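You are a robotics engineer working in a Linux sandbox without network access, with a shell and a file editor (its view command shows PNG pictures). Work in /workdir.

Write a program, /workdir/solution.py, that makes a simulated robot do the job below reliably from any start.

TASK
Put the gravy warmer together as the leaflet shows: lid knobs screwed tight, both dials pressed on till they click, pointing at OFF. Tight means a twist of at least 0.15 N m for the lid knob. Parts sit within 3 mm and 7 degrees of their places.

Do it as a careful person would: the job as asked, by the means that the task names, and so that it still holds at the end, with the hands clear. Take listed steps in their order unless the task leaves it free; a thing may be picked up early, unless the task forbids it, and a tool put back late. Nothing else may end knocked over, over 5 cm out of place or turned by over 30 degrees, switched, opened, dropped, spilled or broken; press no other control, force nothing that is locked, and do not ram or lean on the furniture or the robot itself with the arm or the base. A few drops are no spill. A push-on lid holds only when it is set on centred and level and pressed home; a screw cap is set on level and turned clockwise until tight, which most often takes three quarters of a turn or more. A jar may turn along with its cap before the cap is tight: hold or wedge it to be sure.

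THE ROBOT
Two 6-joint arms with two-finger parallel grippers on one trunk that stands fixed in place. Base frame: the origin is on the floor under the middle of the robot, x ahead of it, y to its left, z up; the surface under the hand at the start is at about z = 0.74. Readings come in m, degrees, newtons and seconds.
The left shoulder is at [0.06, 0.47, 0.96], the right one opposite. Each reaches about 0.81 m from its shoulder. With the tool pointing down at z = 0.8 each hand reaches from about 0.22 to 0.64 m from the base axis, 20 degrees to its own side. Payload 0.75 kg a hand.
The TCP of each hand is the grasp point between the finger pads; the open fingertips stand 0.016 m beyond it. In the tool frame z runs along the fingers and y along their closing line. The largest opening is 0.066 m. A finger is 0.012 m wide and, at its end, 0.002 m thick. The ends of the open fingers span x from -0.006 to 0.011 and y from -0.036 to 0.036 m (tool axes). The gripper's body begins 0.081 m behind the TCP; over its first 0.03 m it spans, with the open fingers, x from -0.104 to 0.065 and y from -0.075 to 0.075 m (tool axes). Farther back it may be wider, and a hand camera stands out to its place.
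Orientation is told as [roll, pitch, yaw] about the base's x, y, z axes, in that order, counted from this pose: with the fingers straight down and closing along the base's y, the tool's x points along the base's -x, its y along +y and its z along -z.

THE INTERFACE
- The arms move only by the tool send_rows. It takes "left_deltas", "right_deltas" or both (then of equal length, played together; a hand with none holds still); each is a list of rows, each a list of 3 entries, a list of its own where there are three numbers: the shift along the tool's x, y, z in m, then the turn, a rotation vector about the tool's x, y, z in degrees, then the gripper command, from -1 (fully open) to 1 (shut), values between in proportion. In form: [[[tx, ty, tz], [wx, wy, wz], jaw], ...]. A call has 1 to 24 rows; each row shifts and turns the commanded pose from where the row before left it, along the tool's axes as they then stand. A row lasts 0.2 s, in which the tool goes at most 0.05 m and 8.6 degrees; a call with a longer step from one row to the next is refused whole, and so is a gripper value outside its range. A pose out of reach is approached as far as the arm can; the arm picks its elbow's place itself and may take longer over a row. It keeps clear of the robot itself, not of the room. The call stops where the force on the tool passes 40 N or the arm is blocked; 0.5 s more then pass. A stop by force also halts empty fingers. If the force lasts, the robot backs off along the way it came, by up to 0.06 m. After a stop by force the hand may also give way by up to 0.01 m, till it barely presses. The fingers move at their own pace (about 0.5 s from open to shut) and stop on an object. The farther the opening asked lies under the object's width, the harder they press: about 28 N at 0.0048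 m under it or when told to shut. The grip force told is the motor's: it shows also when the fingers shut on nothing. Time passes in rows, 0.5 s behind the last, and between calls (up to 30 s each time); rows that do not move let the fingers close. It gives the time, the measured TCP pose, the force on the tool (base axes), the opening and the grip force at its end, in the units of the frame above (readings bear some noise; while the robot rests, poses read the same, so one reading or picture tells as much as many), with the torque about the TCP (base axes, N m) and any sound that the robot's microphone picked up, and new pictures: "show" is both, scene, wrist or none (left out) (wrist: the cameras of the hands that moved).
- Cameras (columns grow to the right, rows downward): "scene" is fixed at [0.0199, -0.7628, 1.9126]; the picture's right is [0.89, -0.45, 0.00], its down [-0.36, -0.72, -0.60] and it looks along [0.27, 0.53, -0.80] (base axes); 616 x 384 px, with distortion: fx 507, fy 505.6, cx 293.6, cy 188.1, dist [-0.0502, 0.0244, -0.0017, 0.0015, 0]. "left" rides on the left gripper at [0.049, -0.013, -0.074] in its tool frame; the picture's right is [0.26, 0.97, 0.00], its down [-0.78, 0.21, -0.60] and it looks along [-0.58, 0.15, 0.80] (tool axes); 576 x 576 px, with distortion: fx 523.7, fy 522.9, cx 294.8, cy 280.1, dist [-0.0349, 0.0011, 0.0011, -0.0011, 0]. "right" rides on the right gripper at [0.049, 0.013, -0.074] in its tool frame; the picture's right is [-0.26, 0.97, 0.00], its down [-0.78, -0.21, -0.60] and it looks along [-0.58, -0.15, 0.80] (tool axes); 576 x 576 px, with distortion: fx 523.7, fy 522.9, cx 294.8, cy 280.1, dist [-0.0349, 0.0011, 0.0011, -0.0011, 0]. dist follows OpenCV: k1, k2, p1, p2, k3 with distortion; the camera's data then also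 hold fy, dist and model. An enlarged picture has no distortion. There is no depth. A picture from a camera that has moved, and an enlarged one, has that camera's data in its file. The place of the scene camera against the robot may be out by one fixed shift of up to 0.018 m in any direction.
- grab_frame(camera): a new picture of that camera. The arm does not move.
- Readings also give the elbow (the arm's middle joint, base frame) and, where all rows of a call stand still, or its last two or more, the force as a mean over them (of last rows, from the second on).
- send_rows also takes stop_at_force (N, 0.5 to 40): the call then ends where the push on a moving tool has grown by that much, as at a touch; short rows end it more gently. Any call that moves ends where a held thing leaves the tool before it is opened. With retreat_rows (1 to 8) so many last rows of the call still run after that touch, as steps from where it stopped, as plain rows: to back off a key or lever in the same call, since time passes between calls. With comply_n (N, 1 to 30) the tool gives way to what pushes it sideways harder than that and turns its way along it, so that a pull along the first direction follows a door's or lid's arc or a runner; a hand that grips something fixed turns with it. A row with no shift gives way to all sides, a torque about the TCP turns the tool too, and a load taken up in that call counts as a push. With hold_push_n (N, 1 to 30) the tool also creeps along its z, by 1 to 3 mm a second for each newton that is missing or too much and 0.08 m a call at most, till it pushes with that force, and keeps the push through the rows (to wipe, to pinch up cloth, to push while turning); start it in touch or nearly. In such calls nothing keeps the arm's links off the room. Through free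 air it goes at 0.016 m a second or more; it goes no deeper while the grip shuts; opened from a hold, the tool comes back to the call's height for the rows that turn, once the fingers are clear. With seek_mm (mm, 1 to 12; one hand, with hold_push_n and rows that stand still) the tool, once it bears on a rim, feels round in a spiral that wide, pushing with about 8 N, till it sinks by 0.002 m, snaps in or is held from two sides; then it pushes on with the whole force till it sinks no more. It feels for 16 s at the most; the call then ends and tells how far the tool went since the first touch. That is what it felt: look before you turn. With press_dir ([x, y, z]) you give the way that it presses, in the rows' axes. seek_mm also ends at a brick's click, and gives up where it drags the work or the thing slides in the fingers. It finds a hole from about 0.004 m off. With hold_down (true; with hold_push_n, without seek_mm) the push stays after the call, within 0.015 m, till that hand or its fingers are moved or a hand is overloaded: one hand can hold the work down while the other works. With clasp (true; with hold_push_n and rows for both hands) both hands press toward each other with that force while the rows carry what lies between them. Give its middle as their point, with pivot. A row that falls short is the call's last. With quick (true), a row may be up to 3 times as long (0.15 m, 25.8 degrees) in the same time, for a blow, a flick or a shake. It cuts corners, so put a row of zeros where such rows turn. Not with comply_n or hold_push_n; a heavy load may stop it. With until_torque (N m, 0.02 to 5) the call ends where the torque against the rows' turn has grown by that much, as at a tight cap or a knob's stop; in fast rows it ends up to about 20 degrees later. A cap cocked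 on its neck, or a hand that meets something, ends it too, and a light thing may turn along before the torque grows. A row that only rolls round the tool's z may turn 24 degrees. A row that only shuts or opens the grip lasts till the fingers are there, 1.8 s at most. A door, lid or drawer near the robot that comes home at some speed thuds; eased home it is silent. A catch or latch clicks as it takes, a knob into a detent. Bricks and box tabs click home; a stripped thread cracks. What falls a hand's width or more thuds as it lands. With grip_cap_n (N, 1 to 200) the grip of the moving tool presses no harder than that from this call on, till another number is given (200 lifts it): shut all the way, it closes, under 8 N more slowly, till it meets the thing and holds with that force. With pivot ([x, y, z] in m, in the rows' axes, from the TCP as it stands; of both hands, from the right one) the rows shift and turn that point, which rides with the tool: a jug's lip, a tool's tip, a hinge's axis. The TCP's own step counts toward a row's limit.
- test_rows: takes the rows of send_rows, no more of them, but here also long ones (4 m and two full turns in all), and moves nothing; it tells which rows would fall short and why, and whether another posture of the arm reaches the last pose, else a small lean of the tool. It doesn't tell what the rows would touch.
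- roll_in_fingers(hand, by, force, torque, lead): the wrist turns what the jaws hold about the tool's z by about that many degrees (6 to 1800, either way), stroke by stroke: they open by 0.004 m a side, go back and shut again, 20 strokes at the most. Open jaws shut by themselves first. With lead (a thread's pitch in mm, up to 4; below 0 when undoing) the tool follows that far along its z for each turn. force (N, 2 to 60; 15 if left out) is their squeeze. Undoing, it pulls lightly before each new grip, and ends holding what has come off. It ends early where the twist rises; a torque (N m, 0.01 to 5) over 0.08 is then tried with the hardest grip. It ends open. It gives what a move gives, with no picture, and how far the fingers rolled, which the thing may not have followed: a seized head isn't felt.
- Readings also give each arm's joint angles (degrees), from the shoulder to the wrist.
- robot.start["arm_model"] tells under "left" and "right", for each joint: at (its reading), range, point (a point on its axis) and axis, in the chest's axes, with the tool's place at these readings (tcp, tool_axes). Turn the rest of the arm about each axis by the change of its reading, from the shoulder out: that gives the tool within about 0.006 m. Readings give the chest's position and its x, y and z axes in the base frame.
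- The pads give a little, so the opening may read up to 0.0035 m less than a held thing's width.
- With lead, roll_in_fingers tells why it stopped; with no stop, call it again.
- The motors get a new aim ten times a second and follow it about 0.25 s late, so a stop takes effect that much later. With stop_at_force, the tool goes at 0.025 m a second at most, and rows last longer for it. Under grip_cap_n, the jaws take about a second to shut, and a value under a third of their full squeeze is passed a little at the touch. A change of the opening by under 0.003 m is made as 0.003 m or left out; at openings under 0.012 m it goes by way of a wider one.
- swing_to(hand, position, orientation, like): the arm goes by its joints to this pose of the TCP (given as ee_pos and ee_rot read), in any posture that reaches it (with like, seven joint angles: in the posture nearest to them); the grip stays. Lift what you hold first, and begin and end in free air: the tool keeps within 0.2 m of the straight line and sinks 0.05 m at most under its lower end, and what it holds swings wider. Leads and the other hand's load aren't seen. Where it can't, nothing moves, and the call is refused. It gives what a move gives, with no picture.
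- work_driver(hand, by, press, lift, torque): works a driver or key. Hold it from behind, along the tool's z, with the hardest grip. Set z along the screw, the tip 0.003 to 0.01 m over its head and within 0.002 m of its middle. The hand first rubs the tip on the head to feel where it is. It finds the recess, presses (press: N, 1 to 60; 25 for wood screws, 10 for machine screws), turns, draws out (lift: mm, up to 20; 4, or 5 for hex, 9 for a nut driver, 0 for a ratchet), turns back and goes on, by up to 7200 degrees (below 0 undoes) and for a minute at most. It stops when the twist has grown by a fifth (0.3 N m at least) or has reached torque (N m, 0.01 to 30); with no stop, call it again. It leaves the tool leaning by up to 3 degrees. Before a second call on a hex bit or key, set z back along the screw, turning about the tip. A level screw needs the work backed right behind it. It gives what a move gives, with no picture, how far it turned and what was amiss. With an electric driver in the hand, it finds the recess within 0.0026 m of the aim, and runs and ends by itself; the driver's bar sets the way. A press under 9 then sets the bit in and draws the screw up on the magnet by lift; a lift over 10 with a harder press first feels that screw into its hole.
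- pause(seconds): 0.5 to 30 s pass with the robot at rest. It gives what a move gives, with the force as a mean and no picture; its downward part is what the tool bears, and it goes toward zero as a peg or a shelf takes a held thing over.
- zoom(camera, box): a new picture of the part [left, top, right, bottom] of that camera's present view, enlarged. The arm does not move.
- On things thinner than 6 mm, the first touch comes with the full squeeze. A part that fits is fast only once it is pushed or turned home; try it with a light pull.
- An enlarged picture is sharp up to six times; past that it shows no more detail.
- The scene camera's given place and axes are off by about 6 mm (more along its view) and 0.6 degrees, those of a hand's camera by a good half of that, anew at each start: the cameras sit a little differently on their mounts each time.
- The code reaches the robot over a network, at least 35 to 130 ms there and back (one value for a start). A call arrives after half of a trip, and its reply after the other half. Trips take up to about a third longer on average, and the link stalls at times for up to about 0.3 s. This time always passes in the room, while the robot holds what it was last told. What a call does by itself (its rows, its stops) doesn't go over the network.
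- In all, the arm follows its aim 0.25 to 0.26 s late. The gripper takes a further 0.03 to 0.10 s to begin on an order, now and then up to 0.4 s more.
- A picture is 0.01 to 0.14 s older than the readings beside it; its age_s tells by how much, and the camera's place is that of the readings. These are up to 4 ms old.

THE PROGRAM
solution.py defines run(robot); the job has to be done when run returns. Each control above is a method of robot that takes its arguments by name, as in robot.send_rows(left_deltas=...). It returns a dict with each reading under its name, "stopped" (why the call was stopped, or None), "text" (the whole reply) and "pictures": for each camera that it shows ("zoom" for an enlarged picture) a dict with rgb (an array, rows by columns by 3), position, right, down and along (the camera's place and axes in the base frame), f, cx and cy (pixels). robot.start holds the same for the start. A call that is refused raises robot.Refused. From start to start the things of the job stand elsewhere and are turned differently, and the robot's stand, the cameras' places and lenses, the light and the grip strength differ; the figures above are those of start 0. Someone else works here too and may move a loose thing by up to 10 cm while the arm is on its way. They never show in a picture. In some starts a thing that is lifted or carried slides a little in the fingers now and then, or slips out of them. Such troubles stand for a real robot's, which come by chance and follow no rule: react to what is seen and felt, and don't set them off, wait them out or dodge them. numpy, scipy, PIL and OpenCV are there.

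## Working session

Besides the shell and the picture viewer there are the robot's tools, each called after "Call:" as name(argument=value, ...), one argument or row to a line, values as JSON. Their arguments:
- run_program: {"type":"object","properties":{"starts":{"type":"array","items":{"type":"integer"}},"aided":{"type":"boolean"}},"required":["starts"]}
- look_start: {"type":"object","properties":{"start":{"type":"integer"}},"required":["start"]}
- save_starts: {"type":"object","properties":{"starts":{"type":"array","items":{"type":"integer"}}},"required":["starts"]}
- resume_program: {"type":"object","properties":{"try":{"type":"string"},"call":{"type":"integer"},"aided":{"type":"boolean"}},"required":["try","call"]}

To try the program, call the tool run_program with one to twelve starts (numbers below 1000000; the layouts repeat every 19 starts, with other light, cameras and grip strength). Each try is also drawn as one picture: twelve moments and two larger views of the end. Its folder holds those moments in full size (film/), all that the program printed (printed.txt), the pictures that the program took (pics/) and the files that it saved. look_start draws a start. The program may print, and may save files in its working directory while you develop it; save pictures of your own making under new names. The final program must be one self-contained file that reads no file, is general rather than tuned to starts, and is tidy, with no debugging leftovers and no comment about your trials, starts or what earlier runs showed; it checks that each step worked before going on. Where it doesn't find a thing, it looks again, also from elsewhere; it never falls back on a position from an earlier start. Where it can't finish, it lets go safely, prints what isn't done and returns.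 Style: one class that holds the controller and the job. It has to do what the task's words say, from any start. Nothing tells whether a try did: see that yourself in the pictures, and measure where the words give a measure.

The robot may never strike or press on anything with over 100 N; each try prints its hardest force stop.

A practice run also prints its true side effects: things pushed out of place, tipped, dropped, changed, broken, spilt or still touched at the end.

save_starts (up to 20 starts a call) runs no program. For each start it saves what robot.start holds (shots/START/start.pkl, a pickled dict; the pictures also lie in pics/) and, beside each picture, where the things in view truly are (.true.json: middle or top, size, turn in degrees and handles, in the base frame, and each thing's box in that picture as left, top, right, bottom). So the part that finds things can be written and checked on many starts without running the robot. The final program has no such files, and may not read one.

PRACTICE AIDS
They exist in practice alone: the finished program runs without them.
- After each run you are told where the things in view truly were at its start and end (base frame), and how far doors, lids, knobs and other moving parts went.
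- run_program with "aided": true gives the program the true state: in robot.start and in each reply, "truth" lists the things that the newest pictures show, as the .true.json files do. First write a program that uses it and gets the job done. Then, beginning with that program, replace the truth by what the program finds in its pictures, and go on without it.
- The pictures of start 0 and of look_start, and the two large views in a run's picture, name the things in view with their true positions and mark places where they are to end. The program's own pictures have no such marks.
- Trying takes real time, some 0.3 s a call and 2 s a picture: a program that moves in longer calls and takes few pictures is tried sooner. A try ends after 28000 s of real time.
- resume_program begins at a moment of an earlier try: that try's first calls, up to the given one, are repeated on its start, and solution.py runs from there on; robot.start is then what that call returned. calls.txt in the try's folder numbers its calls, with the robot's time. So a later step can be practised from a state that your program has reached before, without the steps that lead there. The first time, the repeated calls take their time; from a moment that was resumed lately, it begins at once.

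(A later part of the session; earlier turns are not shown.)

```bash
cd /workdir && cat src/a_geometry.py src/b_vision.py
```

```text
"""Puts the gravy warmer together in the leaflet's order: dials, crocks, lids, collars, knobs.

Lengths are millimetres, angles degrees, and a pose is a 4 x 4 matrix. Everything is found with the
hand cameras by fitting edge models; the warmer's top is the landmark that calibrates both arms.
"""
from itertools import product
from types import SimpleNamespace as Record

import cv2
import numpy as np
from scipy import ndimage
from scipy.spatial.transform import Rotation

# ---------------------------------------------------------------- geometry

UP = np.array([0.0, 0.0, 1.0])
norm = np.linalg.norm


def unit(v):
    return v / np.maximum(norm(v, axis=-1, keepdims=True), 1e-12)


def wrap(angle):
    return (angle + 180.0) % 360.0 - 180.0


def heading(v):
    return np.degrees(np.arctan2(v[1], v[0]))


def angle_between(a, b):
    return np.degrees(np.arccos(np.clip(unit(a) @ unit(b), -1, 1)))


def shift(x=0.0, y=0.0, z=0.0):
    pose = np.eye(4)
    pose[:3, 3] = x, y, z
    return pose


def turn(x=0.0, y=0.0, z=0.0):
    """The pose that turns by the rotation vector (x, y, z)."""
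    pose = np.eye(4)
    pose[:3, :3] = cv2.Rodrigues(np.radians([float(x), float(y), float(z)]))[0]
    return pose


def twist(v):
    """The pose of a six-vector: rotation vector, then shift."""
    return placed(turn(*v[:3]), v[3:])


def untwist(pose):
    return np.r_[np.degrees(Rotation.from_matrix(pose[:3, :3]).as_rotvec()), pose[:3, 3]]


def placed(pose, point):
    """The same orientation at another point."""
    pose = pose.copy()
    pose[:3, 3] = point
    return pose


def inverse(pose):
    out = np.eye(4)
    out[:3, :3] = pose[:3, :3].T
    out[:3, 3] = -pose[:3, 3] @ pose[:3, :3]
    return out


def apply(pose, points):
    return np.asarray(points) @ pose[:3, :3].T + pose[:3, 3]


def apply_each(poses, points):
    return points @ poses[:, :3, :3].transpose(0, 2, 1) + poses[:, None, :3, 3]


def tilt(pose):
    return angle_between(pose[:3, 2], UP)


def blend(a, b, share):
    """The pose part way along the straight line from a to b."""
    return a @ twist(untwist(inverse(a) @ b) * share)


def aligned(pose, axis):
    """The pose, tipped about its origin the shortest way until its z lies along the axis."""
    hinge = np.cross(pose[:3, 2], axis)
    hinge = unit(hinge) if norm(hinge) > 1e-9 else pose[:3, 0]
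    return placed(turn(*hinge * angle_between(pose[:3, 2], axis)) @ pose, pose[:3, 3])


def eased(rows):
    """Shares of a way that start and end gently, with steps no longer than one part in so many rows."""
    shares = np.linspace(0, 1, max(2, int(np.ceil(rows * 1.5))) + 1)[1:]
    return shares ** 2 * (3 - 2 * shares)


def jacobian(function, at, step=1e-2):
    base = function(at)
    return np.array([(function(at + d) - base) / step for d in np.eye(len(at)) * step]).T


# ---------------------------------------------------------------- arm and hand

UPPER_ARM, FOREARM, HAND = (59.6, 0.0, 300.0), 300.0, 199.7
JOINT_LOW = np.array([-120.0, -60.0, 22.0, -150.0, 14.0, -168.0])
JOINT_HIGH = np.array([120.0, 67.0, 150.0, 150.0, 120.0, 168.0])
JOINT_STIFFNESS = np.array([2.8, 4.3, 6.3, 1.0, 2.4, 1.0])      # N m per degree
OPENING = 66.0
FINGERTIPS = np.array([2.1, 0.0, 16.1])
FINGERS_DOWN = np.diag([-1.0, 1.0, -1.0, 1.0])

# One finger in the tool frame, y counted outward from its gripping face.
FINGER_OUTLINE = np.array([[14.6, 19.7, -23.2], [7.06, 1.7, 16.1], [7.06, 0, 16.1], [-2.9, 0, 16.1], [-30.5, 7.6, -60]])
FINGER_SOLIDS = (
    np.array([[7.06, 0, 16.1], [7.06, 1.7, 16.1], [-2.9, 0, 16.1], [-2.9, 1.7, 16.1], [17.9, 5.6, -40],
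              [17.9, 27.4, -40], [-30.5, 7.6, -60], [-30.5, 30, -60], [18, 7.6, -60], [18, 30, -60]]),
    np.array([[x, y, z] for y in (6.0, 25.0) for x, z in ((18, -38), (26, -46), (29, -53), (28, -61), (12, -61))]))

# The rest of the hand as boxes (x, y and z ranges): rail, camera, cable housing, motor.
HAND_BOXES = (((-18, 24), (-75, 75), (-100, -62)), ((40, 66), (-28, 28), (-98, -72)),
              ((-104, -18), (-25, 25), (-125, -81)), ((-32, 32), (-36, 36), (-230, -100)))


def links(arm, q):
    """The frames at the six joints and the tool's pose."""
    waist = shift(*arm.shoulder) @ turn(z=q[0])
    shoulder = waist @ turn(y=q[1])
    elbow = shoulder @ shift(*UPPER_ARM) @ turn(y=q[2])
    forearm = elbow @ shift(z=FOREARM) @ turn(z=q[3])
    wrist = forearm @ turn(y=q[4])
    flange = wrist @ turn(z=q[5])
    return waist, shoulder, elbow, forearm, wrist, flange, flange @ shift(z=HAND)


def forward(arm, q):
    return links(arm, q)[-1]


def joints_for(arm, poses):
    """The joint angles that give tool poses, elbow up and wrist bent down; beyond its reach the arm points there."""
    x, y, z = np.moveaxis(poses[..., :3, 3] - HAND * poses[..., :3, 2] - arm.shoulder, -1, 0)
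    reach, upper = np.clip(np.sqrt(x * x + y * y + z * z), 100, 604), norm(UPPER_ARM)
    crank = np.arctan2(UPPER_ARM[0], UPPER_ARM[2])
    rise = np.arccos((reach ** 2 + upper ** 2 - FOREARM ** 2) / (2 * reach * upper))
    bend = np.arccos((reach ** 2 - upper ** 2 - FOREARM ** 2) / (2 * upper * FOREARM))
    waist, shoulder, elbow = np.arctan2(y, x), np.arctan2(np.hypot(x, y), z) - rise - crank, bend + crank
    m = Rotation.from_euler('zy', -np.stack([waist, shoulder + elbow], -1)).as_matrix() @ poses[..., :3, :3]
    return np.degrees(np.stack([waist, shoulder, elbow, np.arctan2(m[..., 1, 2], m[..., 0, 2]),
                                np.arccos(np.clip(m[..., 2, 2], -1, 1)), np.arctan2(m[..., 2, 1], -m[..., 2, 0])], -1))


def rows_between(arm, start, end):
    """How many rows it takes at least to move all joints evenly from some angles to others."""
    poses = [forward(arm, q) for q in np.linspace(start, end, 6)]
    steps = np.array([untwist(inverse(a) @ b) for a, b in zip(poses, poses[1:])])
    return max(norm(steps[:, :3], axis=1).sum() / 7.5, norm(steps[:, 3:], axis=1).sum() / 42, abs(end - start).max() / 9)


def motion_per_joint(arm, q, point):
    """Columns: how the tool turns and a point on it shifts for one degree of each joint."""
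    frames = links(arm, q)[:6]
    axes = np.array([f[:3, k] for f, k in zip(frames, (2, 1, 1, 2, 1, 2))])
    levers = point - np.array([f[:3, 3] for f in frames])
    return np.r_[axes.T, np.radians(np.cross(axes, levers)).T]


def friction_band(q):
    """How far each joint's command leads its reading: the middle of the band in which it sticks, and half its width."""
    angles = np.radians([q[1] + 11.2, q[1] + q[2], q[3], q[4]])
    (upper, fore, roll, pitch), (_, fore_cos, roll_cos, pitch_cos) = np.sin(angles), np.cos(angles)
    load = 0.82 * upper + 0.5 * fore + 0.1 * (fore * pitch_cos + fore_cos * pitch * roll_cos)
    droop = fore_cos * pitch + fore * pitch_cos * roll_cos
    return (np.array([0.0, -0.35 - load, -0.33, 0.8 * fore * pitch * roll, -0.03 - 0.4 * droop, 0.0]),
            np.array([0.13, 0.25 + load, 0.5, 0.18, 0.2, 0.22]))


def hand_pose(azimuth, lean, point=(0, 0, 0)):
    """The tool with a level closing line, its fingers leaning from straight down toward the azimuth."""
    return shift(*point) @ turn(z=azimuth) @ turn(y=-lean) @ FINGERS_DOWN


def backed(tool):
    """The pose from which the hand closes in on a grasp, and to which it draws back."""
    return shift(z=18) @ tool @ shift(z=-38)


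def finger_points(points, side, width):
    return (points + [0, width / 2, 0]) * [1, side, 1]


def hand_points(width):
    """Points spread over the hand at this opening."""
    finger = np.array([[x, y, 16.1 - up] for up in (0, 6, 14, 26, 40, 56, 76)
                       for x in (-2.9 - 0.36 * up, 7.1 + 0.2 * up) for y in (0.1 * up, min(30, 1.7 + 0.46 * up))])
    boxes = [list(product(*[np.linspace(low, high, (high - low) // 28 + 2) for low, high in box])) for box in HAND_BOXES]
    return np.vstack([finger_points(finger, side, width) for side in (1, -1)] + boxes)


def strain(q):
    """The cost of postures near the joints' limits; infinite beyond them."""
    room = np.minimum(q - JOINT_LOW, JOINT_HIGH - q) / [15, 12, 30, 50, 20, 20]
    return np.where(room.min(-1) > 0.1, 3 * (np.maximum(0, 1 - room) ** 2).sum(-1) + (q[..., 5] / 200) ** 2, np.inf)


# ---------------------------------------------------------------- pictures and edge models
# An edge model is an array with one row for each sample: a point, then the edge's direction there.

FRAME = 576
DIRECTIONS = 12


def polyline(corners, spacing):
    rows = []
    for a, b in zip(np.asarray(corners[:-1], float), np.asarray(corners[1:], float)):
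        count = max(1, round(norm(b - a) / spacing))
        shares = (np.arange(count)[:, None] + 0.5) / count
        rows.append(np.c_[a + shares * (b - a), np.tile(unit(b - a), (count, 1))])
    return np.vstack(rows)


def circle(radius, z, count):
    a = (np.arange(count) + 0.5) * 2 * np.pi / count
    return np.c_[radius * np.cos(a), radius * np.sin(a), np.full(count, z), -np.sin(a), np.cos(a), np.zeros(count)]


def moved(pose, edges):
    return np.c_[apply(pose, edges[:, :3]), edges[:, 3:] @ pose[:3, :3].T]


def to_pixels(view, local):
    return local[..., :2] / np.maximum(local[..., 2:], 3.0) * view.focal + view.centre


def project(view, points):
    return to_pixels(view, apply(inverse(view.pose), points))


def on_plane(view, pixels, point, normal=UP):
    """Where the rays through pixels meet a plane."""
    rays = np.insert((np.asarray(pixels, float) - view.centre) / view.focal, 2, 1.0, axis=-1) @ view.pose[:3, :3].T
    eye = view.pose[:3, 3]
    return eye + rays * ((point - eye) @ normal / (rays @ normal))[..., None]


def sample(image, pixels):
    pixels = np.asarray(pixels, np.float32)
    grid = pixels if pixels.ndim == 3 else pixels[None]
    values = cv2.remap(image, grid, None, cv2.INTER_LINEAR)
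    return values if pixels.ndim == 3 else values[0]


def hull_mask(view, points):
    mask = np.zeros(view.rgb.shape[:2], np.uint8)
    cv2.fillConvexPoly(mask, cv2.convexHull(np.clip(project(view, points), -2e4, 2e4).round().astype(np.int32)), 1)
    return mask


def prepare_edges(view):
    """Adds the colour gradients and, for each edge direction, the distance to the nearest such edge."""
    smooth = cv2.GaussianBlur(np.sqrt(view.rgb.astype(np.float32) + 4), (0, 0), 1.1)
    dx, dy = cv2.Sobel(smooth, -1, 1, 0) / 8, cv2.Sobel(smooth, -1, 0, 1) / 8
    xx, yy, xy = (dx * dx).sum(2), (dy * dy).sum(2), (dx * dy).sum(2)
    strength = np.sqrt(np.hypot(xx - yy, 2 * xy))
    normal = np.arctan2(2 * xy, xx - yy) / 2
    view.gradient = np.dstack([xx - yy, 2 * xy]) * view.clear[..., None]
    view.faint = max(0.045, 3.0 * np.percentile(strength[::3, ::3], 35))
    grid = np.dstack(np.meshgrid(*map(np.arange, strength.shape[::-1])))
    step = np.dstack([np.cos(normal), np.sin(normal)])
    ridge = (strength >= sample(strength, grid + step)) & (strength >= sample(strength, grid - step))
    flank = np.minimum(sample(strength, grid + 3 * step), sample(strength, grid - 3 * step))
    ridge &= (strength - flank > view.faint) & (view.clear > 0)
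    count, labels, stats, _ = cv2.connectedComponentsWithStats(ridge.astype(np.uint8))
    ridge &= stats[labels, cv2.CC_STAT_AREA] >= 7
    bins = normal * DIRECTIONS / np.pi
    view.ridge = ridge
    view.distance = np.array([cv2.distanceTransform(
        (~(ridge & (abs((bins - k + DIRECTIONS / 2) % DIRECTIONS - DIRECTIONS / 2) < 1.3))).astype(np.uint8),
        cv2.DIST_L2, 3).clip(0, 999) for k in range(DIRECTIONS)])
    return view


def seen_edges(view, pose, edges):
    """Of a posed edge model: the samples in clear view, their pixels, normals and pixel shifts per twist."""
    local = inverse(view.pose) @ pose
    points = apply(local, edges[:, :3])
    pixels = to_pixels(view, points)
    along = unit(to_pixels(view, points + 0.01 * edges[:, 3:] @ local[:3, :3].T) - pixels)
    moves = np.concatenate([np.radians(np.cross(np.eye(3)[:, None], edges[None, :, :3])),
                            np.repeat(np.eye(3)[:, None], len(edges), axis=1)]) @ local[:3, :3].T
    slopes = (to_pixels(view, points + 0.01 * moves) - pixels) * 100
    clear = (sample(view.clear, pixels) > 0) & (points[:, 2] > 10)
    return Record(pixels=pixels, normals=along[:, ::-1] * [-1, 1], slopes=slopes, clear=clear)


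def search_pose(view, model, pose, spread, rng, tries=2500):
    """Coarse to fine random search for the pose at which a model lies on the picture's edges.

    model(eye) gives the edges seen from a point of its own frame; spread is the covariance of the twist.
    """
    edges = model(apply(inverse(pose), view.pose[:3, 3]))
    seen = seen_edges(view, pose, edges)
    if seen.clear.sum() < 12:
        return pose
    across = np.einsum('kni,ni->nk', seen.slopes, seen.normals)[seen.clear]
    effect, prior = across.T @ across / len(across), np.linalg.inv(spread)
    extent = np.sqrt(np.trace(effect @ spread))
    near = np.flatnonzero((abs(seen.pixels - FRAME / 2) < FRAME / 2 + extent).all(1))
    near = near[::max(1, round(len(near) / 140))]
    points = edges[near, :3].astype(np.float32)
    bins = np.round(np.arctan2(*seen.normals[near].T[::-1]) * DIRECTIONS / np.pi).astype(int) % DIRECTIONS
    local = (inverse(view.pose) @ pose).astype(np.float32)
    best, step, blur = np.zeros((1, 6)), spread * 1.5, max(2.0, 0.55 * extent)
    while True:
        noise = rng.standard_normal((tries, 6)) @ np.linalg.cholesky(step).T
        twists = np.r_[best, best[rng.integers(len(best), size=tries)] + noise]
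        turns = local[:3, :3] @ Rotation.from_rotvec(np.radians(twists[:, :3])).as_matrix().astype(np.float32)
        cloud = points @ turns.transpose(0, 2, 1) + apply(local, twists[:, None, 3:].astype(np.float32))
        u, v = np.clip(to_pixels(view, cloud) + 0.5, 0, FRAME - 1).astype(np.int32).transpose(2, 0, 1)
        close = np.where(view.clear[v, u] > 0, np.maximum(0, 1 - view.distance[bins, v, u] / (1.6 * blur)), 0.25)
        score = close.sum(1) / max(12, seen.clear[near].sum()) - 0.004 * np.einsum('ni,ij,nj->n', twists, prior, twists)
        best = twists[np.argsort(-score)[:24]]
        if blur < 1.3:
            return pose @ twist(best[0])
        step, blur, tries = np.linalg.inv(prior + effect * 9 / blur ** 2), blur * 0.66, 700


def edge_offsets(view, seen, reach):
    """For each sample, the offset along its normal to the nearest edge of its direction (nan where there is none)."""
    steps = np.arange(-reach - 1, reach + 1.1, 0.5)
    gradient = sample(view.gradient, seen.pixels[:, None] + steps[:, None] * seen.normals[:, None])
    nx, ny = seen.normals.T[..., None]
    strength = np.sqrt(np.maximum(0, gradient[..., 0] * (nx * nx - ny * ny) + gradient[..., 1] * 2 * nx * ny))
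    square = strength ** 2 > 0.7 * norm(gradient, axis=2)
    strength = ndimage.gaussian_filter1d(strength, 0.8, axis=1)
    before, here, after = strength[:, :-2], strength[:, 1:-1], strength[:, 2:]
    peak = (here > before) & (here >= after) & (here > view.faint * 1.2) & square[:, 1:-1] & seen.clear[:, None]
    offsets = steps[1:-1] + 0.25 * (after - before) / np.maximum(2 * here - before - after, 1e-9)
    pick = np.where(peak, abs(offsets) - 0.3 * np.log(here + 1e-9), np.inf).argmin(1)
    rows = np.arange(len(pick))
    return np.where(peak[rows, pick], offsets[rows, pick], np.nan), here[rows, pick] / view.faint


def refine_pose(views, model, pose, expected, spread):
    """Least squares on the edges of some views, with a prior. The match is the share of samples that lie on an edge."""
    prior = np.linalg.inv(spread)
    for reach in (3.0, 3.0, 2.0, 2.0, 1.5):
        weight, pull, hits, count = prior.copy(), prior @ untwist(inverse(pose) @ expected), 0, 0
        for view in views:
            seen = seen_edges(view, pose, model(apply(inverse(pose), view.pose[:3, 3])))
            offsets, strength = edge_offsets(view, seen, reach)
            found = ~np.isnan(offsets)
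            across, offsets = np.einsum('kni,ni->nk', seen.slopes, seen.normals)[found], offsets[found]
            trust = np.minimum(1, strength[found] / 4) / (1 + (2.5 * offsets / reach) ** 2) ** 2
            trust *= 160 / max(40, trust.sum())
            weight += across.T @ (across * trust[:, None])
            pull += across.T @ (trust * offsets)
            hits, count = hits + (abs(offsets) < 1.0).sum(), count + seen.clear.sum()
        pose = pose @ twist(np.linalg.solve(weight, pull))
    return Record(pose=pose, spread=np.linalg.inv(weight), match=hits / max(count, 30), hits=hits, count=count)


def fit_pose(view, model, expected, spread, rng, rounds=1):
    fits = [refine_pose([view], model, search_pose(view, model, expected, spread, rng), expected, spread)
            for _ in range(rounds)]
    return max(fits, key=lambda fit: fit.hits)


def variances(*deviations):
    return np.diag(np.square(np.array(deviations, float)))


def overhead(view, image, z, low, high, cell):
    """An image of the view, redrawn as the level plane z seen from above; also the cells' places."""
    places = np.dstack(np.meshgrid(np.arange(low[0], high[0], cell), np.arange(low[1], high[1], cell), [z]))
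    return sample(image, project(view, places)), places


def rectangles(value, weight, places, half, step):
    """Poses of rectangles that are lower in value than their surround, on a weighted map from above; best first."""
    cell, found = places[0, 1, 0] - places[0, 0, 0], []
    layers = np.dstack([value * weight, weight]).astype(np.float32)
    size, (a, b) = value.shape[::-1], np.round(half[:2] / cell).astype(int)
    for yaw in range(0, 180, step):
        warp = cv2.getRotationMatrix2D((size[0] / 2, size[1] / 2), yaw, 1)
        turned, score = cv2.warpAffine(layers, warp, size), 0
        for axis, reach, strip in ((1, a, (3, 2 * b - 5)), (0, b, (2 * a - 5, 3))):
            strips = cv2.blur(turned, strip)
            strips[..., 0] /= np.maximum(strips[..., 1], 1e-3)
            for side in (1, -1):
                outer, inner = (np.roll(strips, side * (reach + extra), axis) for extra in (2, -2))
                contrast = (outer - inner)[..., 0] * np.minimum(outer, inner)[..., 1]
                score = score + np.sqrt(np.maximum(0, contrast))
        _, best, _, at = cv2.minMaxLoc(score)
        column, row = cv2.invertAffineTransform(warp) @ np.r_[at, 1]
        found.append((best, shift(*places[0, 0] + [column * cell, row * cell, 0]) @ turn(z=yaw)))
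    return [pose for _, pose in sorted(found, key=lambda item: -item[0])]


# ---------------------------------------------------------------- solids

def box_gap(pose, half, points):
    """How far points are from a box; negative inside."""
    beyond = abs(apply(inverse(pose), points)) - half
    return norm(np.maximum(beyond, 0), axis=-1) + np.minimum(beyond.max(-1), 0)


def lathe(*profile):
    """A body of revolution about z from its (radius, height) outline, given from the bottom's middle outward."""
    profile = np.array(profile, float)
    radius, height = profile.max(0)
    solid = np.zeros((int(height * 5) + 3, int(radius * 5) + 3), np.uint8)
    cv2.fillPoly(solid, [np.round(profile * 5 + [0, 1]).astype(np.int32)], 1)
    gaps = (ndimage.distance_transform_edt(1 - solid) - ndimage.distance_transform_edt(solid)) / 5
    return Record(profile=profile, radius=radius, height=height, middle=UP * height / 2, gaps=gaps,
                  size=np.hypot(2 * radius, height), normals=unit(np.diff(profile, axis=0))[:, ::-1] * [1, -1])


def lathe_gap(shape, points):
    """Roughly how far points in a body's own frame are from it; negative inside."""
    out, up = np.hypot(points[..., 0], points[..., 1]) * 5, points[..., 2] * 5 + 1
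    column, row = np.minimum(out, shape.gaps.shape[1] - 1), np.clip(up, 0, len(shape.gaps) - 1)
    near, beyond = shape.gaps[(row + 0.5).astype(int), (column + 0.5).astype(int)], np.hypot(out - column, up - row) / 5
    return np.where(beyond > 0, np.hypot(near, beyond), near)


def cage(shape, pose, margin=0.0):
    """Points on the body, or that far round it."""
    rings = [circle(r + margin, z + np.sign(z - shape.height / 2) * margin, 12) for r, z in shape.profile]
    return apply(pose, np.vstack(rings)[:, :3])


def screened(shape, points, eye):
    """Which points the body hides from the eye, all in its own frame."""
    rays = unit(eye - points)
    start = np.maximum(0, ((shape.middle - points) * rays).sum(1) - shape.size / 2)
    steps = start[:, None] + np.linspace(0.06, 1, 60) ** 2 * shape.size
    return (lathe_gap(shape, points[:, None] + steps[..., None] * rays[:, None]) < -0.3).any(1)


def outline(shape, eye):
    """The edge model of a body of revolution: its creases and contours as the eye sees them."""
    rows, spacing = [], shape.radius / 12
    for k, ((r, z), (r_next, z_next), (out, up)) in enumerate(zip(shape.profile, shape.profile[1:], shape.normals)):
        if r > 0:
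            ring = circle(r, z, int(max(20, 2 * np.pi * r / spacing)))
            facing = shape.normals[[k - 1, k]] @ [ring[:, :2] @ eye[:2] / r - r, np.full(len(ring), eye[2] - z)]
            rows.append(ring[(facing[0] * facing[1] < 0) | (shape.normals[k - 1] @ shape.normals[k] < 0.88)])
        cosine = (r + up * (z - eye[2]) / out) / (norm(eye[:2]) + 1e-9) if out > 0.05 else 2
        if abs(cosine) < 1:
            line = polyline([[r, 0, z], [r_next, 0, z_next]], min(spacing, 0.4 * r + 0.1))
            rows += [moved(turn(z=heading(eye) + side * np.degrees(np.arccos(cosine))), line) for side in (1, -1)]
    edges = np.vstack(rows)
    return edges[~screened(shape, edges[:, :3], eye)]
```

```bash
cd /workdir && cat src/c_things.py src/d_motion.py
```

```text
# ---------------------------------------------------------------- the things of the job

TABLE, BOARD, DECK = 740.0, 752.0, 822.0        # heights of the table, a board and the warmer's top
CLUTTER = 800.0                                 # height assumed for anything else that lies on the table
WORK_AREA = (170, -700), (820, 700)
WARMER_HALF = np.array([150.0, 97.5, 41.0])
BOARD_HALF = np.array([150.0, 110.0, 6.0])
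LEAFLET_HALF = np.array([96.5, 210.0, 132.5])
PLATE_HALF = np.array([34.85, 24.85, 0.0])

# Places on the warmer's top for the red and the cream crock's side. OFF lies toward +y of a dial.
SIDES = ('red', 'cream')
WELLS = [np.array([x, 22.9, 0.0]) for x in (-75.0, 75.0)]
SHAFTS = [np.array([x, -71.0, 0.0]) for x in (-75.0, 75.0)]
PLATES = [np.array([x, -69.0, 0.0]) for x in (-75.0, 75.0)]
WELL_RADIUS = 56.4
CORNERS = np.array([[-1, -1, 0], [1, -1, 0], [1, 1, 0], [-1, 1, 0], [-1, -1, 0]])
WARMER_EDGES = np.vstack([polyline(plate + CORNERS * PLATE_HALF, 2.0) for plate in PLATES]
                         + [moved(shift(*well), circle(WELL_RADIUS, 0, 70)) for well in WELLS])

# The kinds of part in the leaflet's order. base: what it is set on; seat: its foot's height there above the warmer's
# top; entry: how far above the seat it first meets its base; grip: radius and height at which the fingers take it;
# width: of what they then hold; match: the share of its edges that has to show in a picture.
KINDS = {
    'dial': Record(base=None, seat=2.0, entry=9, grip=(0, 12), width=29.5, weight=0, match=0.62, shape=lathe(
        (0, 13), (3.2, 13), (3.2, 1), (4.2, 0), (16, 0), (15, 16), (13.5, 17.5), (0, 17.5))),
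    'crock': Record(base=None, seat=-52.0, entry=56, grip=(54, 56), width=10.0, weight=3, match=0.36, shape=lathe(
        (0, 0), (52.7, 0), (54, 64.7), (60.5, 64.7), (61.2, 74.6), (60.3, 76), (56.9, 76), (55.5, 67.1), (49.4, 67.1),
        (48.1, 8.4), (44.1, 4.3), (0, 4.3))),
    'lid': Record(base='crock', seat=16.0, entry=11, grip=(0, 19.5), width=17.0, weight=1, match=0.5, shape=lathe(
        (0, 10), (50, 2), (50, 0), (52.8, 0), (54, 6.1), (49.8, 7.3), (49.7, 7.1), (9, 13.5), (9, 22), (8, 23), (3, 23),
        (3, 40.4), (2, 41.4), (0, 41.4))),
    'collar': Record(base='lid', seat=38.5, entry=19, grip=(0, 7.5), width=26.5, weight=0, match=0.62, shape=lathe(
        (3.5, 1), (4.6, 0), (14, 0), (14, 8), (12, 10), (3.5, 10), (3.5, 1))),
    'knob': Record(base='collar', seat=52.5, entry=5, grip=(0, 18.5), width=32.3, weight=0, match=0.55, shape=lathe(
        (0, 9), (3.2, 9), (3.2, 1), (4.2, 0), (11, 0), (11, 8), (17, 12), (17, 22), (14, 25), (0, 26))),
}
TIGHT = 0.17            # N m beyond the arm's own friction
CROCK_SAG = 13.0        # how far a crock tips when it is lifted by its wall
REGRASP = 5.0           # the cost of setting a part down on its way
KNOB_HOME = 48.5        # height of a knob's foot once it is screwed down
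LEANS = np.arange(-45, 56, 5)
SPINS = np.array([turn(z=spin) for spin in range(0, 360, 10)])
SLACK = 28.0            # how much wider than a part the fingers open for it

# Where the hands look from, as azimuth, radius, lean and height.
WARMER_LOOKOUTS = ((-46, 380, 3, 1130), (-60, 380, 0, 1120), (-30, 400, 5, 1120), (-53, 300, 5, 1150), (-38, 330, 0, 1150))
TABLE_LOOKOUTS = ((-50, 200, -20, 1100), (-30, 280, -10, 1140), (-26, 440, 0, 1140), (-2, 400, -10, 1100),
                  (6, 240, -20, 1100))


def holds(kind):
    """The ways to hold a part, as its pose in the tool frame, and what each costs for a poor view of its seat."""
    radius, height = KINDS[kind].grip
    ways = list(product(sorted({-radius, radius}), LEANS))
    tools = [hand_pose(0, lean, UP * (height + abs(lean) / 45)) @ shift(-2.1 * bool(lean), aside, -12)
             for aside, lean in ways]
    return np.linalg.inv(tools), np.array([0.4 * ((lean - 15) / 40) ** 2 for _, lean in ways])


def middle_of(part):
    return apply(part.pose, KINDS[part.kind].shape.middle)


def leeway(pose, point, lean, sideways, height):
    """The covariance of a round thing's twist if it may lean about one of its points, and that point may stray."""
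    def strayed(v):
        return untwist(inverse(pose) @ shift(*v[3:]) @ pose @ shift(*point) @ turn(*v[:3]) @ shift(*-point))

    slopes = jacobian(strayed, np.zeros(6))
    return slopes @ variances(lean, lean, 0.01, sideways, sideways, height) @ slopes.T


def rest_poses(kind, view, spot, ground):
    """The poses, with their leeway, in which a part seen toward a spot may lie on the ground; upright comes first."""
    shape = KINDS[kind].shape
    leans = ((0, 1), (33, 6), (90, 8), (180, 1)) if shape.radius < 30 else ((0, 1), (13, 5))
    for lean, count in leans:
        for azimuth in np.arange(count) * 360 / count:
            pose = turn(z=azimuth) @ turn(y=lean) @ shift(*-shape.middle)
            level = UP * (ground - cage(shape, pose)[:, 2].min())
            pose = shift(*on_plane(view, project(view, spot), level)) @ pose
            yield pose, leeway(pose, shape.middle, 1.5 if count == 1 else min(12, lean / 2), 3 + shape.radius / 7, 7)


def colour_logs(rgb):
    return np.moveaxis(np.log(rgb.astype(np.float32) + 6), -1, 0)


def redness(rgb):
    red, green, blue = colour_logs(rgb)
    return red - green - 0.6 * np.maximum(0, green - blue)


def wood_colours(view):
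    """Three layers: a tint that is high on wood however it is lit, a hue that is lower on a board, the clear view."""
    red, green, blue = colour_logs(cv2.GaussianBlur(view.rgb.astype(np.float32), (0, 0), 1.2))
    tint = np.maximum(0, red - blue - 2.5 * np.maximum(0, red - 2 * green + blue))
    return np.dstack([tint, (red - green) / np.maximum(red - blue, 0.1), view.clear])


def odd_spots(view, radius, z, least):
    """Places at this height where a patch of that radius stands out from the wood round it, clearest first."""
    flat, places = overhead(view, wood_colours(view), z, *WORK_AREA, radius / 5)
    tint, _, clear = cv2.GaussianBlur(flat, (0, 0), 1.3).transpose(2, 0, 1)
    steps = np.round(circle(7.3, 0, 12)[:, :2]).astype(int)
    ring = np.sort([np.roll(np.where(clear > 0.9, tint, 0), step, (0, 1)) for step in steps], axis=0)
    inner = cv2.dilate(tint, cv2.getStructuringElement(cv2.MORPH_ELLIPSE, (5, 5)))
    score = cv2.GaussianBlur(np.maximum(0, ring[:8] - inner).mean(0) * (clear > 0.99), (0, 0), 1.0)
    peaks = (score > least) & (score == cv2.dilate(score, np.ones((11, 11))))
    return places[peaks][np.argsort(-score[peaks])]


def dark_plates(view):
    """Poses at which the plane of the warmer's top shows a dark rectangle of a dial plate's size, best first."""
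    image = np.dstack([np.log(view.rgb.mean(2) + 10), view.clear]).astype(np.float32)
    flat, places = overhead(view, image, DECK, (140, -320), (820, 360), 2.0)
    return rectangles(flat[..., 0], flat[..., 1], places, PLATE_HALF, 6)[:3]


def pointer_turn(view, pose):
    """The angle from a dial's y axis to its red pointer, or None if it does not show in full."""
    angles, radii = np.arange(-180, 180, 0.5), np.arange(5, 12.1, 0.5)
    rays = np.c_[-np.sin(np.radians(angles)), np.cos(np.radians(angles)), 0 * angles]
    pixels = project(view, apply(pose, rays[:, None] * radii[:, None] + [0, 0, 17.85]))
    red, clear = redness(sample(view.rgb, pixels)), sample(view.clear, pixels) > 0
    red = (red - np.median(red)) * clear
    profile = ndimage.gaussian_filter1d(red.mean(1), 8, mode='wrap')
    off = wrap(angles - angles[profile.argmax()])[:, None]
    aside = np.radians(abs(off)) * radii
    bar = (red > 0.5 * profile.max()) & (aside < 4)
    width = np.radians(bar.sum(0) / 2) * radii
    whole = (width > 2.3) & (width < 5.5) & (clear | (aside > 3)).all(0)
    if profile.max() < 0.25 or whole.sum() < 5:
        return None
    return angles[profile.argmax()] + np.median((bar * off).sum(0)[whole] / bar.sum(0)[whole])


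def map_table(views, known):
    """Finds the boards, the leaflet's stand, the table's extent and other clutter; known(points) tells what is none."""
    cell, corner = 4.0, np.array([-200.0, -840.0])
    flats, (places, *_) = zip(*[overhead(view, wood_colours(view), TABLE + 8, corner, corner + 1680, cell)
                                for view in views])
    tints, hues, clear = np.moveaxis(np.array(flats), -1, 0)
    tints, seen = tints * (clear > 0.99), (clear > 0.99).any(0)
    tint = tints.max(0)
    wooden = tints > 0.55 * np.percentile(tint[seen], 85)
    hue = (hues * wooden).sum(0) / np.maximum(1, wooden.sum(0))
    wood = ndimage.binary_opening(wooden.any(0), iterations=3)
    labels = ndimage.label(wood)[0]
    table = np.zeros(wood.shape, np.uint8)
    cv2.fillConvexPoly(table, cv2.convexHull(np.argwhere(labels.T == np.bincount(labels[wood]).argmax())), 1)
    boards = [rectangles(hue, wood * (side * places[..., 1] > 0), places, BOARD_HALF, 2)[0] for side in (1, -1)]
    leaflet = rectangles(tint, table * ~known(places), places, LEAFLET_HALF, 3)[0]
    leaflet = leaflet @ turn(z=180 * (leaflet[0, 0] < 0)) @ shift(-LEAFLET_HALF[0]) @ turn(y=12)
    boxes = [(board @ shift(z=-2), BOARD_HALF) for board in boards]
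    boxes.append((leaflet @ shift(*LEAFLET_HALF * [1, 0, 1]), LEAFLET_HALF))
    clutter = ndimage.binary_opening(table & seen & ~wood & ~known(places), iterations=7)
    return Record(boxes=boxes, cell=cell, corner=corner, clutter=ndimage.distance_transform_edt(~clutter) * cell,
                  inland=ndimage.distance_transform_edt(table) * cell)


def read_map(table, layer, points):
    cells = np.clip((points[..., :2] - table.corner) / table.cell + 0.5, 0, len(layer) - 1).astype(int)
    return layer[cells[..., 1], cells[..., 0]]


# ---------------------------------------------------------------- controller and job

class Setback(Exception):
    """A step did not work out; the job looks again and retries it."""


class WarmerAssembly:
    """Drives both arms and assembles the warmer."""

    def __init__(self, robot):
        self.robot = robot
        self.rng = np.random.default_rng(0)
        self.arms = [self.new_arm('left', 1, 0), self.new_arm('right', -1, 12)]
        # Estimated together: for each arm six joint offsets and the camera's seat, then the warmer's place and yaw.
        self.state = np.r_[np.zeros(24), 0, 0, DECK, 0]
        self.doubt = variances(*[0.8, 0.6, 0.8, 2, 1.5, 2.5, 0.3, 0.3, 0.3, 3, 3, 3.5] * 2, 1, 1, 0.3, 1)
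        # A part's pose is None while it is missing; its station is the side of the warmer that it has been given to.
        self.parts = [Record(kind=kind, index=index, pose=None, station=None, pointer_seen=False, fast=False)
                      for kind in KINDS for index in (0, 1)]
        self.table = None
        self.sounds = []
        self.read(robot.start)

    def new_arm(self, name, side, index):
        start = self.robot.start
        model, picture = start['arm_model'][name], start['pictures'][name]
        arm = Record(name=name, side=side, offsets=slice(index, index + 6), seat=slice(index + 6, index + 12),
                     shoulder=np.round((np.array(model['point'][1]) + start['chest position']) * 1000),
                     signs=np.array([-side, 1, 1, -side, 1, -side]),
                     lens=Record(focal=picture['f'], centre=np.array([picture['cx'], picture['cy']])),
                     jaw=-1.0, command=None, bias=np.zeros(6), load=None, hold=None, parked=True)
        camera = shift(*picture['position'] * 1000)
        camera[:3, :3] = np.c_[picture['right'], picture['down'], picture['along']]
        arm.mount = twist(untwist(inverse(forward(arm, np.delete(model['at'], 2) * arm.signs)) @ camera))
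        return arm

    # ------------------------------------------------------------ readings and true poses

    def read(self, reply):
        for arm in self.arms:
            q = np.delete(reply[arm.name + '_joint angles'], 2) * arm.signs
            point = forward(arm, q)[:3, 3]
            slopes = motion_per_joint(arm, q, point)[3:]
            miss = np.array(reply[arm.name + '_ee_pos']) * 1000 - point
            arm.q = q + slopes.T @ np.linalg.solve(slopes @ slopes.T + 8 * np.eye(3), miss)
            arm.width = reply[arm.name + '_width'] * 1000
            arm.force, arm.torque = np.array(reply[arm.name + '_wrist_force']), np.array(reply[arm.name + '_torque'])
            if arm.load:
                arm.load.pose = self.tool(arm) @ arm.hold
        self.sounds.append(str(reply.get('heard')))
        return reply

    def tool(self, arm):
        return forward(arm, arm.q + self.state[arm.offsets])

    def camera_mount(self, arm, state=None):
        return arm.mount @ twist((self.state if state is None else state)[arm.seat])

    def warmer(self, state=None):
        x, y, z, yaw = (self.state if state is None else state)[24:]
        return shift(x, y, z) @ turn(z=yaw)

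    def readings_for(self, arm, poses):
        """The joint readings at which the tool truly has these poses."""
        return joints_for(arm, np.asarray(poses)) - self.state[arm.offsets]

    def revise(self, state):
        """Takes over a new estimate; what lies on the warmer goes along with it."""
        for part in self.lying():
            if self.on_warmer(part.pose):
                part.pose = self.warmer(state) @ inverse(self.warmer()) @ part.pose
        self.state = state

    # ------------------------------------------------------------ room to move

    def lying(self, but=None):
        """The parts whose place is known and that are in no hand."""
        return [part for part in self.parts
                if part.pose is not None and part is not but and all(part is not arm.load for arm in self.arms)]

    def on_warmer(self, pose):
        return (abs((inverse(self.warmer()) @ pose)[:2, 3]) < WARMER_HALF[:2]).all() and pose[2, 3] > BOARD + 12

    def boxes(self):
        return [(self.warmer() @ shift(z=-WARMER_HALF[2]), WARMER_HALF)] + (self.table.boxes if self.table else [])

    def gaps(self, points, parts):
        """How far points are from the table, from each fixed thing on it and from each of some parts."""
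        gaps = [points[..., 2] - TABLE] + [box_gap(pose, half, points) for pose, half in self.boxes()]
        if self.table:
            aside = read_map(self.table, self.table.clutter, points)
            gaps.append(np.hypot(aside, np.maximum(0, points[..., 2] - CLUTTER)))
        return np.array(gaps + [lathe_gap(KINDS[p.kind].shape, apply(inverse(p.pose), points)) for p in parts])

    def crowding(self, arm, tools, points, margins, parts):
        """For each tool pose, the cost of its points and the forearm coming nearer to things than their margins."""
        q = np.radians(joints_for(arm, tools)).T
        along = np.c_[np.sin(q[1] + q[2]) * np.cos(q[0]), np.sin(q[1] + q[2]) * np.sin(q[0]), np.cos(q[1] + q[2])]
        forearm = apply_each(tools, -HAND * UP[None]) - np.arange(0, 200, 60)[:, None] * along[:, None] - 45 * UP
        margins = np.r_[np.broadcast_to(margins, len(points)), np.full(4, 20.0)]
        room = (self.gaps(np.hstack([apply_each(tools, points), forearm]), parts) / margins).min(-1)
        return (10 * np.maximum(0, 1 - room) ** 2 + 0.5 * np.exp(-np.maximum(room, 0) / 1.5)).sum(0)

    def pose_costs(self, arm, tools, width, margin, parts):
        """How awkward each tool pose is, for the joints and for room; infinite where it cannot be reached."""
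        costs, points = strain(self.readings_for(arm, tools)), hand_points(width)
        reached = np.isfinite(costs)
        if reached.any():
            margins = margin + np.minimum(12, 0.13 * (16 - points[:, 2]))
            costs[reached] += self.crowding(arm, tools[reached], points, margins, parts)
        return costs

    # ------------------------------------------------------------ motion

    def take_over(self, arm):
        """Sets the arm's command outright to where it rests, so that the rows after it start from a known one."""
        arm.command = arm.q + friction_band(arm.q)[0]
        pose = forward(arm, arm.command)
        angles = Rotation.from_matrix((pose @ FINGERS_DOWN)[:3, :3]).as_euler('xyz', degrees=True)
        try:
            self.read(self.robot.swing_to(hand=arm.name, position=(pose[:3, 3] / 1000).tolist(),
                                          orientation=angles.tolist()))
        except self.robot.Refused:
            arm.command = arm.q

    def send(self, arm, commands):
        """Plays joint commands as rows."""
        rows, pose = [], forward(arm, arm.command)
        for q in commands:
            whole = untwist(inverse(pose) @ forward(arm, q))
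            count = int(max(norm(whole[:3]) / 7.8, norm(whole[3:]) / 45.0)) + 1
            for between in np.linspace(arm.command, q, count + 1)[1:]:
                step = untwist(inverse(pose) @ forward(arm, between))
                rows.append([(step[3:] / 1000).tolist(), step[:3].tolist(), arm.jaw])
                pose = forward(arm, between)
            arm.command = q
        for first in range(0, len(rows), 24):
            try:
                reply = self.read(self.robot.send_rows(**{arm.name + '_deltas': rows[first:first + 24]}))
                trouble = reply['stopped'] or 'out of reach' in reply['text'] and 'out of reach'
            except self.robot.Refused as refusal:
                trouble = refusal
            if trouble:
                self.take_over(arm)
                raise Setback(f'the {arm.name} arm was stopped: {trouble}')

    def follow(self, arm, path, push=0.0):
        """Leads the joints along a path of readings, each command ahead by that joint's friction.

        push is the force with which the fingertips are to bear down meanwhile; a held part's weight is allowed for.
        """
        commands, sense, start = [], None, path[0] if push else arm.q
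        push -= KINDS[arm.load.kind].weight if arm.load else 0
        for before, q in zip([start] + list(path), path):
            levers = motion_per_joint(arm, q, apply(forward(arm, q), FINGERTIPS))[5]
            lead = -push * np.degrees(levers) / 1000 / JOINT_STIFFNESS
            middle, half = friction_band(q)
            sense = np.where(abs(q - before) > 0.01, np.sign(q - before), np.tanh(3 * lead) if sense is None else sense)
            if not commands:
                commands.append(before + middle + arm.bias + 0.8 * (lead + sense * half))
            commands.append(q + middle + arm.bias + lead + sense * half)
        self.send(arm, commands)

    def glide(self, arm, pose, pace=12.0, push=0.0):
        """Moves the tool along a straight line, as far as the joints allow; pace is the longest step of a row."""
        start, first = self.tool(arm), arm.q
        whole = untwist(inverse(start) @ pose)
        shares = eased(max(norm(whole[3:]), 5 * norm(whole[:3])) / pace)
        path = self.readings_for(arm, [blend(start, pose, share) for share in shares]).clip(JOINT_LOW, JOINT_HIGH)
        if abs(np.diff(np.r_[[first], path], axis=0)).max() > 30:
            raise Setback(f'the {arm.name} arm cannot go straight there')
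        self.follow(arm, path, push)
        if not push:
            steady = (abs(arm.q - first) > 1.0) & (abs(path[-1] - path[len(path) // 2]) > 0.3)
            arm.bias += np.where(steady, [0.2, 0.6, 0.4, 0.2, 0.3, 0.2], 0) * np.clip(path[-1] - arm.q, -0.5, 0.5)

    def settle(self, arm, pose, point=FINGERTIPS, within=(1.0, 1.5), tries=6):
        """Nudges single joints until a point of the tool is near enough its place: (sideways, in height)."""
        goal, boost, last = apply(pose, point), np.zeros(6), np.zeros(6)
        weights = np.r_[np.full(3, 0.5), 1 / within[0], 1 / within[0], 1 / within[1]]
        for attempt in range(tries + 1):
            tool = self.tool(arm)
            miss = np.r_[untwist(pose @ inverse(tool))[:3], goal - apply(tool, point)]
            if attempt == tries or norm(miss[3:5]) < within[0] and abs(miss[5]) < within[1] and norm(miss[:3]) < 2.0:
                return norm(miss[3:])
            slopes = motion_per_joint(arm, arm.q + self.state[arm.offsets], goal)
            lead = (KINDS[arm.load.kind].weight if arm.load else 0) * np.degrees(slopes[5]) / 1000 / JOINT_STIFFNESS
            slopes, choices = slopes * weights[:, None], []
            for free in ([0, 4], [0], [4], [1], [0, 1], [1, 4], [0, 1, 4], [0, 3, 4, 5], [0, 1, 3, 4, 5], range(6)):
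                step, some = np.zeros(6), slopes[:, free]
                step[free] = np.linalg.solve(some.T @ some + 0.05 * np.eye(len(free)), some.T @ (miss * weights))
                fuss = (step != 0) @ [0.1, 0.2, 0.6, 0.1, 0.1, 0.05]
                choices.append((norm(slopes @ step - miss * weights) ** 2 + fuss, step))
            step = min(choices, key=lambda choice: choice[0])[1]
            sense, before = np.sign(step), arm.q
            boost = np.where(sense == last, boost, 0)
            middle, half = friction_band(arm.q)
            self.send(arm, [arm.q + step + middle + arm.bias + lead + sense * (0.9 * half + boost)])
            stuck = sense * (arm.q - before) < 0.4 * abs(step)
            boost, last = np.where(stuck, boost + [0.05, 0.12, 0.12, 0.12, 0.1, 0.12], boost / 2), sense

    def set_jaws(self, arm, width):
        """Opens or shuts the fingers while the joints rest without strain."""
        rest = arm.q + friction_band(arm.q)[0]
        self.send(arm, [rest])
        arm.jaw = float(np.clip(1 - 2 * width / OPENING, -1, 1))
        self.send(arm, [rest] * 2)

    def arch(self, arm, goal, top):
        """The corners of a way to some readings that first rises to a height, as far as the arm can."""
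        ends = np.array([forward(arm, q) for q in (arm.q, goal)])
        ends[:, 2, 3] = np.maximum(ends[:, 2, 3], top)
        return np.array([arm.q, *joints_for(arm, ends).clip(JOINT_LOW, JOINT_HIGH), goal])

    def travel(self, arm, pose):
        """Takes the tool to a pose by the lowest arch that keeps clear of everything, with the other arm parked."""
        for other in self.arms:
            if other is not arm:
                self.park(other)
        goal, points = self.readings_for(arm, pose).clip(JOINT_LOW, JOINT_HIGH), hand_points(arm.width)
        if arm.load:
            points = np.r_[points, cage(KINDS[arm.load.kind].shape, arm.hold)]
        choices, level = [], max(pose[2, 3], self.tool(arm)[2, 3])
        for rise in (-300, 0, 35, 70, 110, 160, 220):
            corners = self.arch(arm, goal, level + rise)
            path = np.vstack([np.linspace(a, b, int(1.5 * rows_between(arm, a, b)) + 2)[1:]
                              for a, b in zip(corners, corners[1:])])
            tools = np.array([forward(arm, q + self.state[arm.offsets]) for q in path])
            costs = self.crowding(arm, tools, points, 30.0, self.lying())
            choices.append((np.maximum(0, costs - 1.5).sum() + max(0, rise + 35) / 50, corners))
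            if costs.max() < 1.5:
                break
        corners = min(choices, key=lambda choice: choice[0])[1]
        slowness = 1 + 0.3 * KINDS[arm.load.kind].weight if arm.load else 1
        legs = [a + eased(slowness * rows_between(arm, a, b))[:, None] * (b - a)
                for a, b in zip(corners, corners[1:]) if abs(b - a).max() > 0.1]
        arm.bias, arm.parked = np.zeros(6), False
        for leg in legs:
            self.follow(arm, leg)

    def park(self, arm):
        if not arm.parked:
            self.travel(arm, hand_pose(0, 0, [330, arm.shoulder[1], 1050]))
            arm.parked = True

    def withdraw(self, arm):
        """Draws the fingers back and up from what they are round."""
        self.glide(arm, backed(self.tool(arm)))
```

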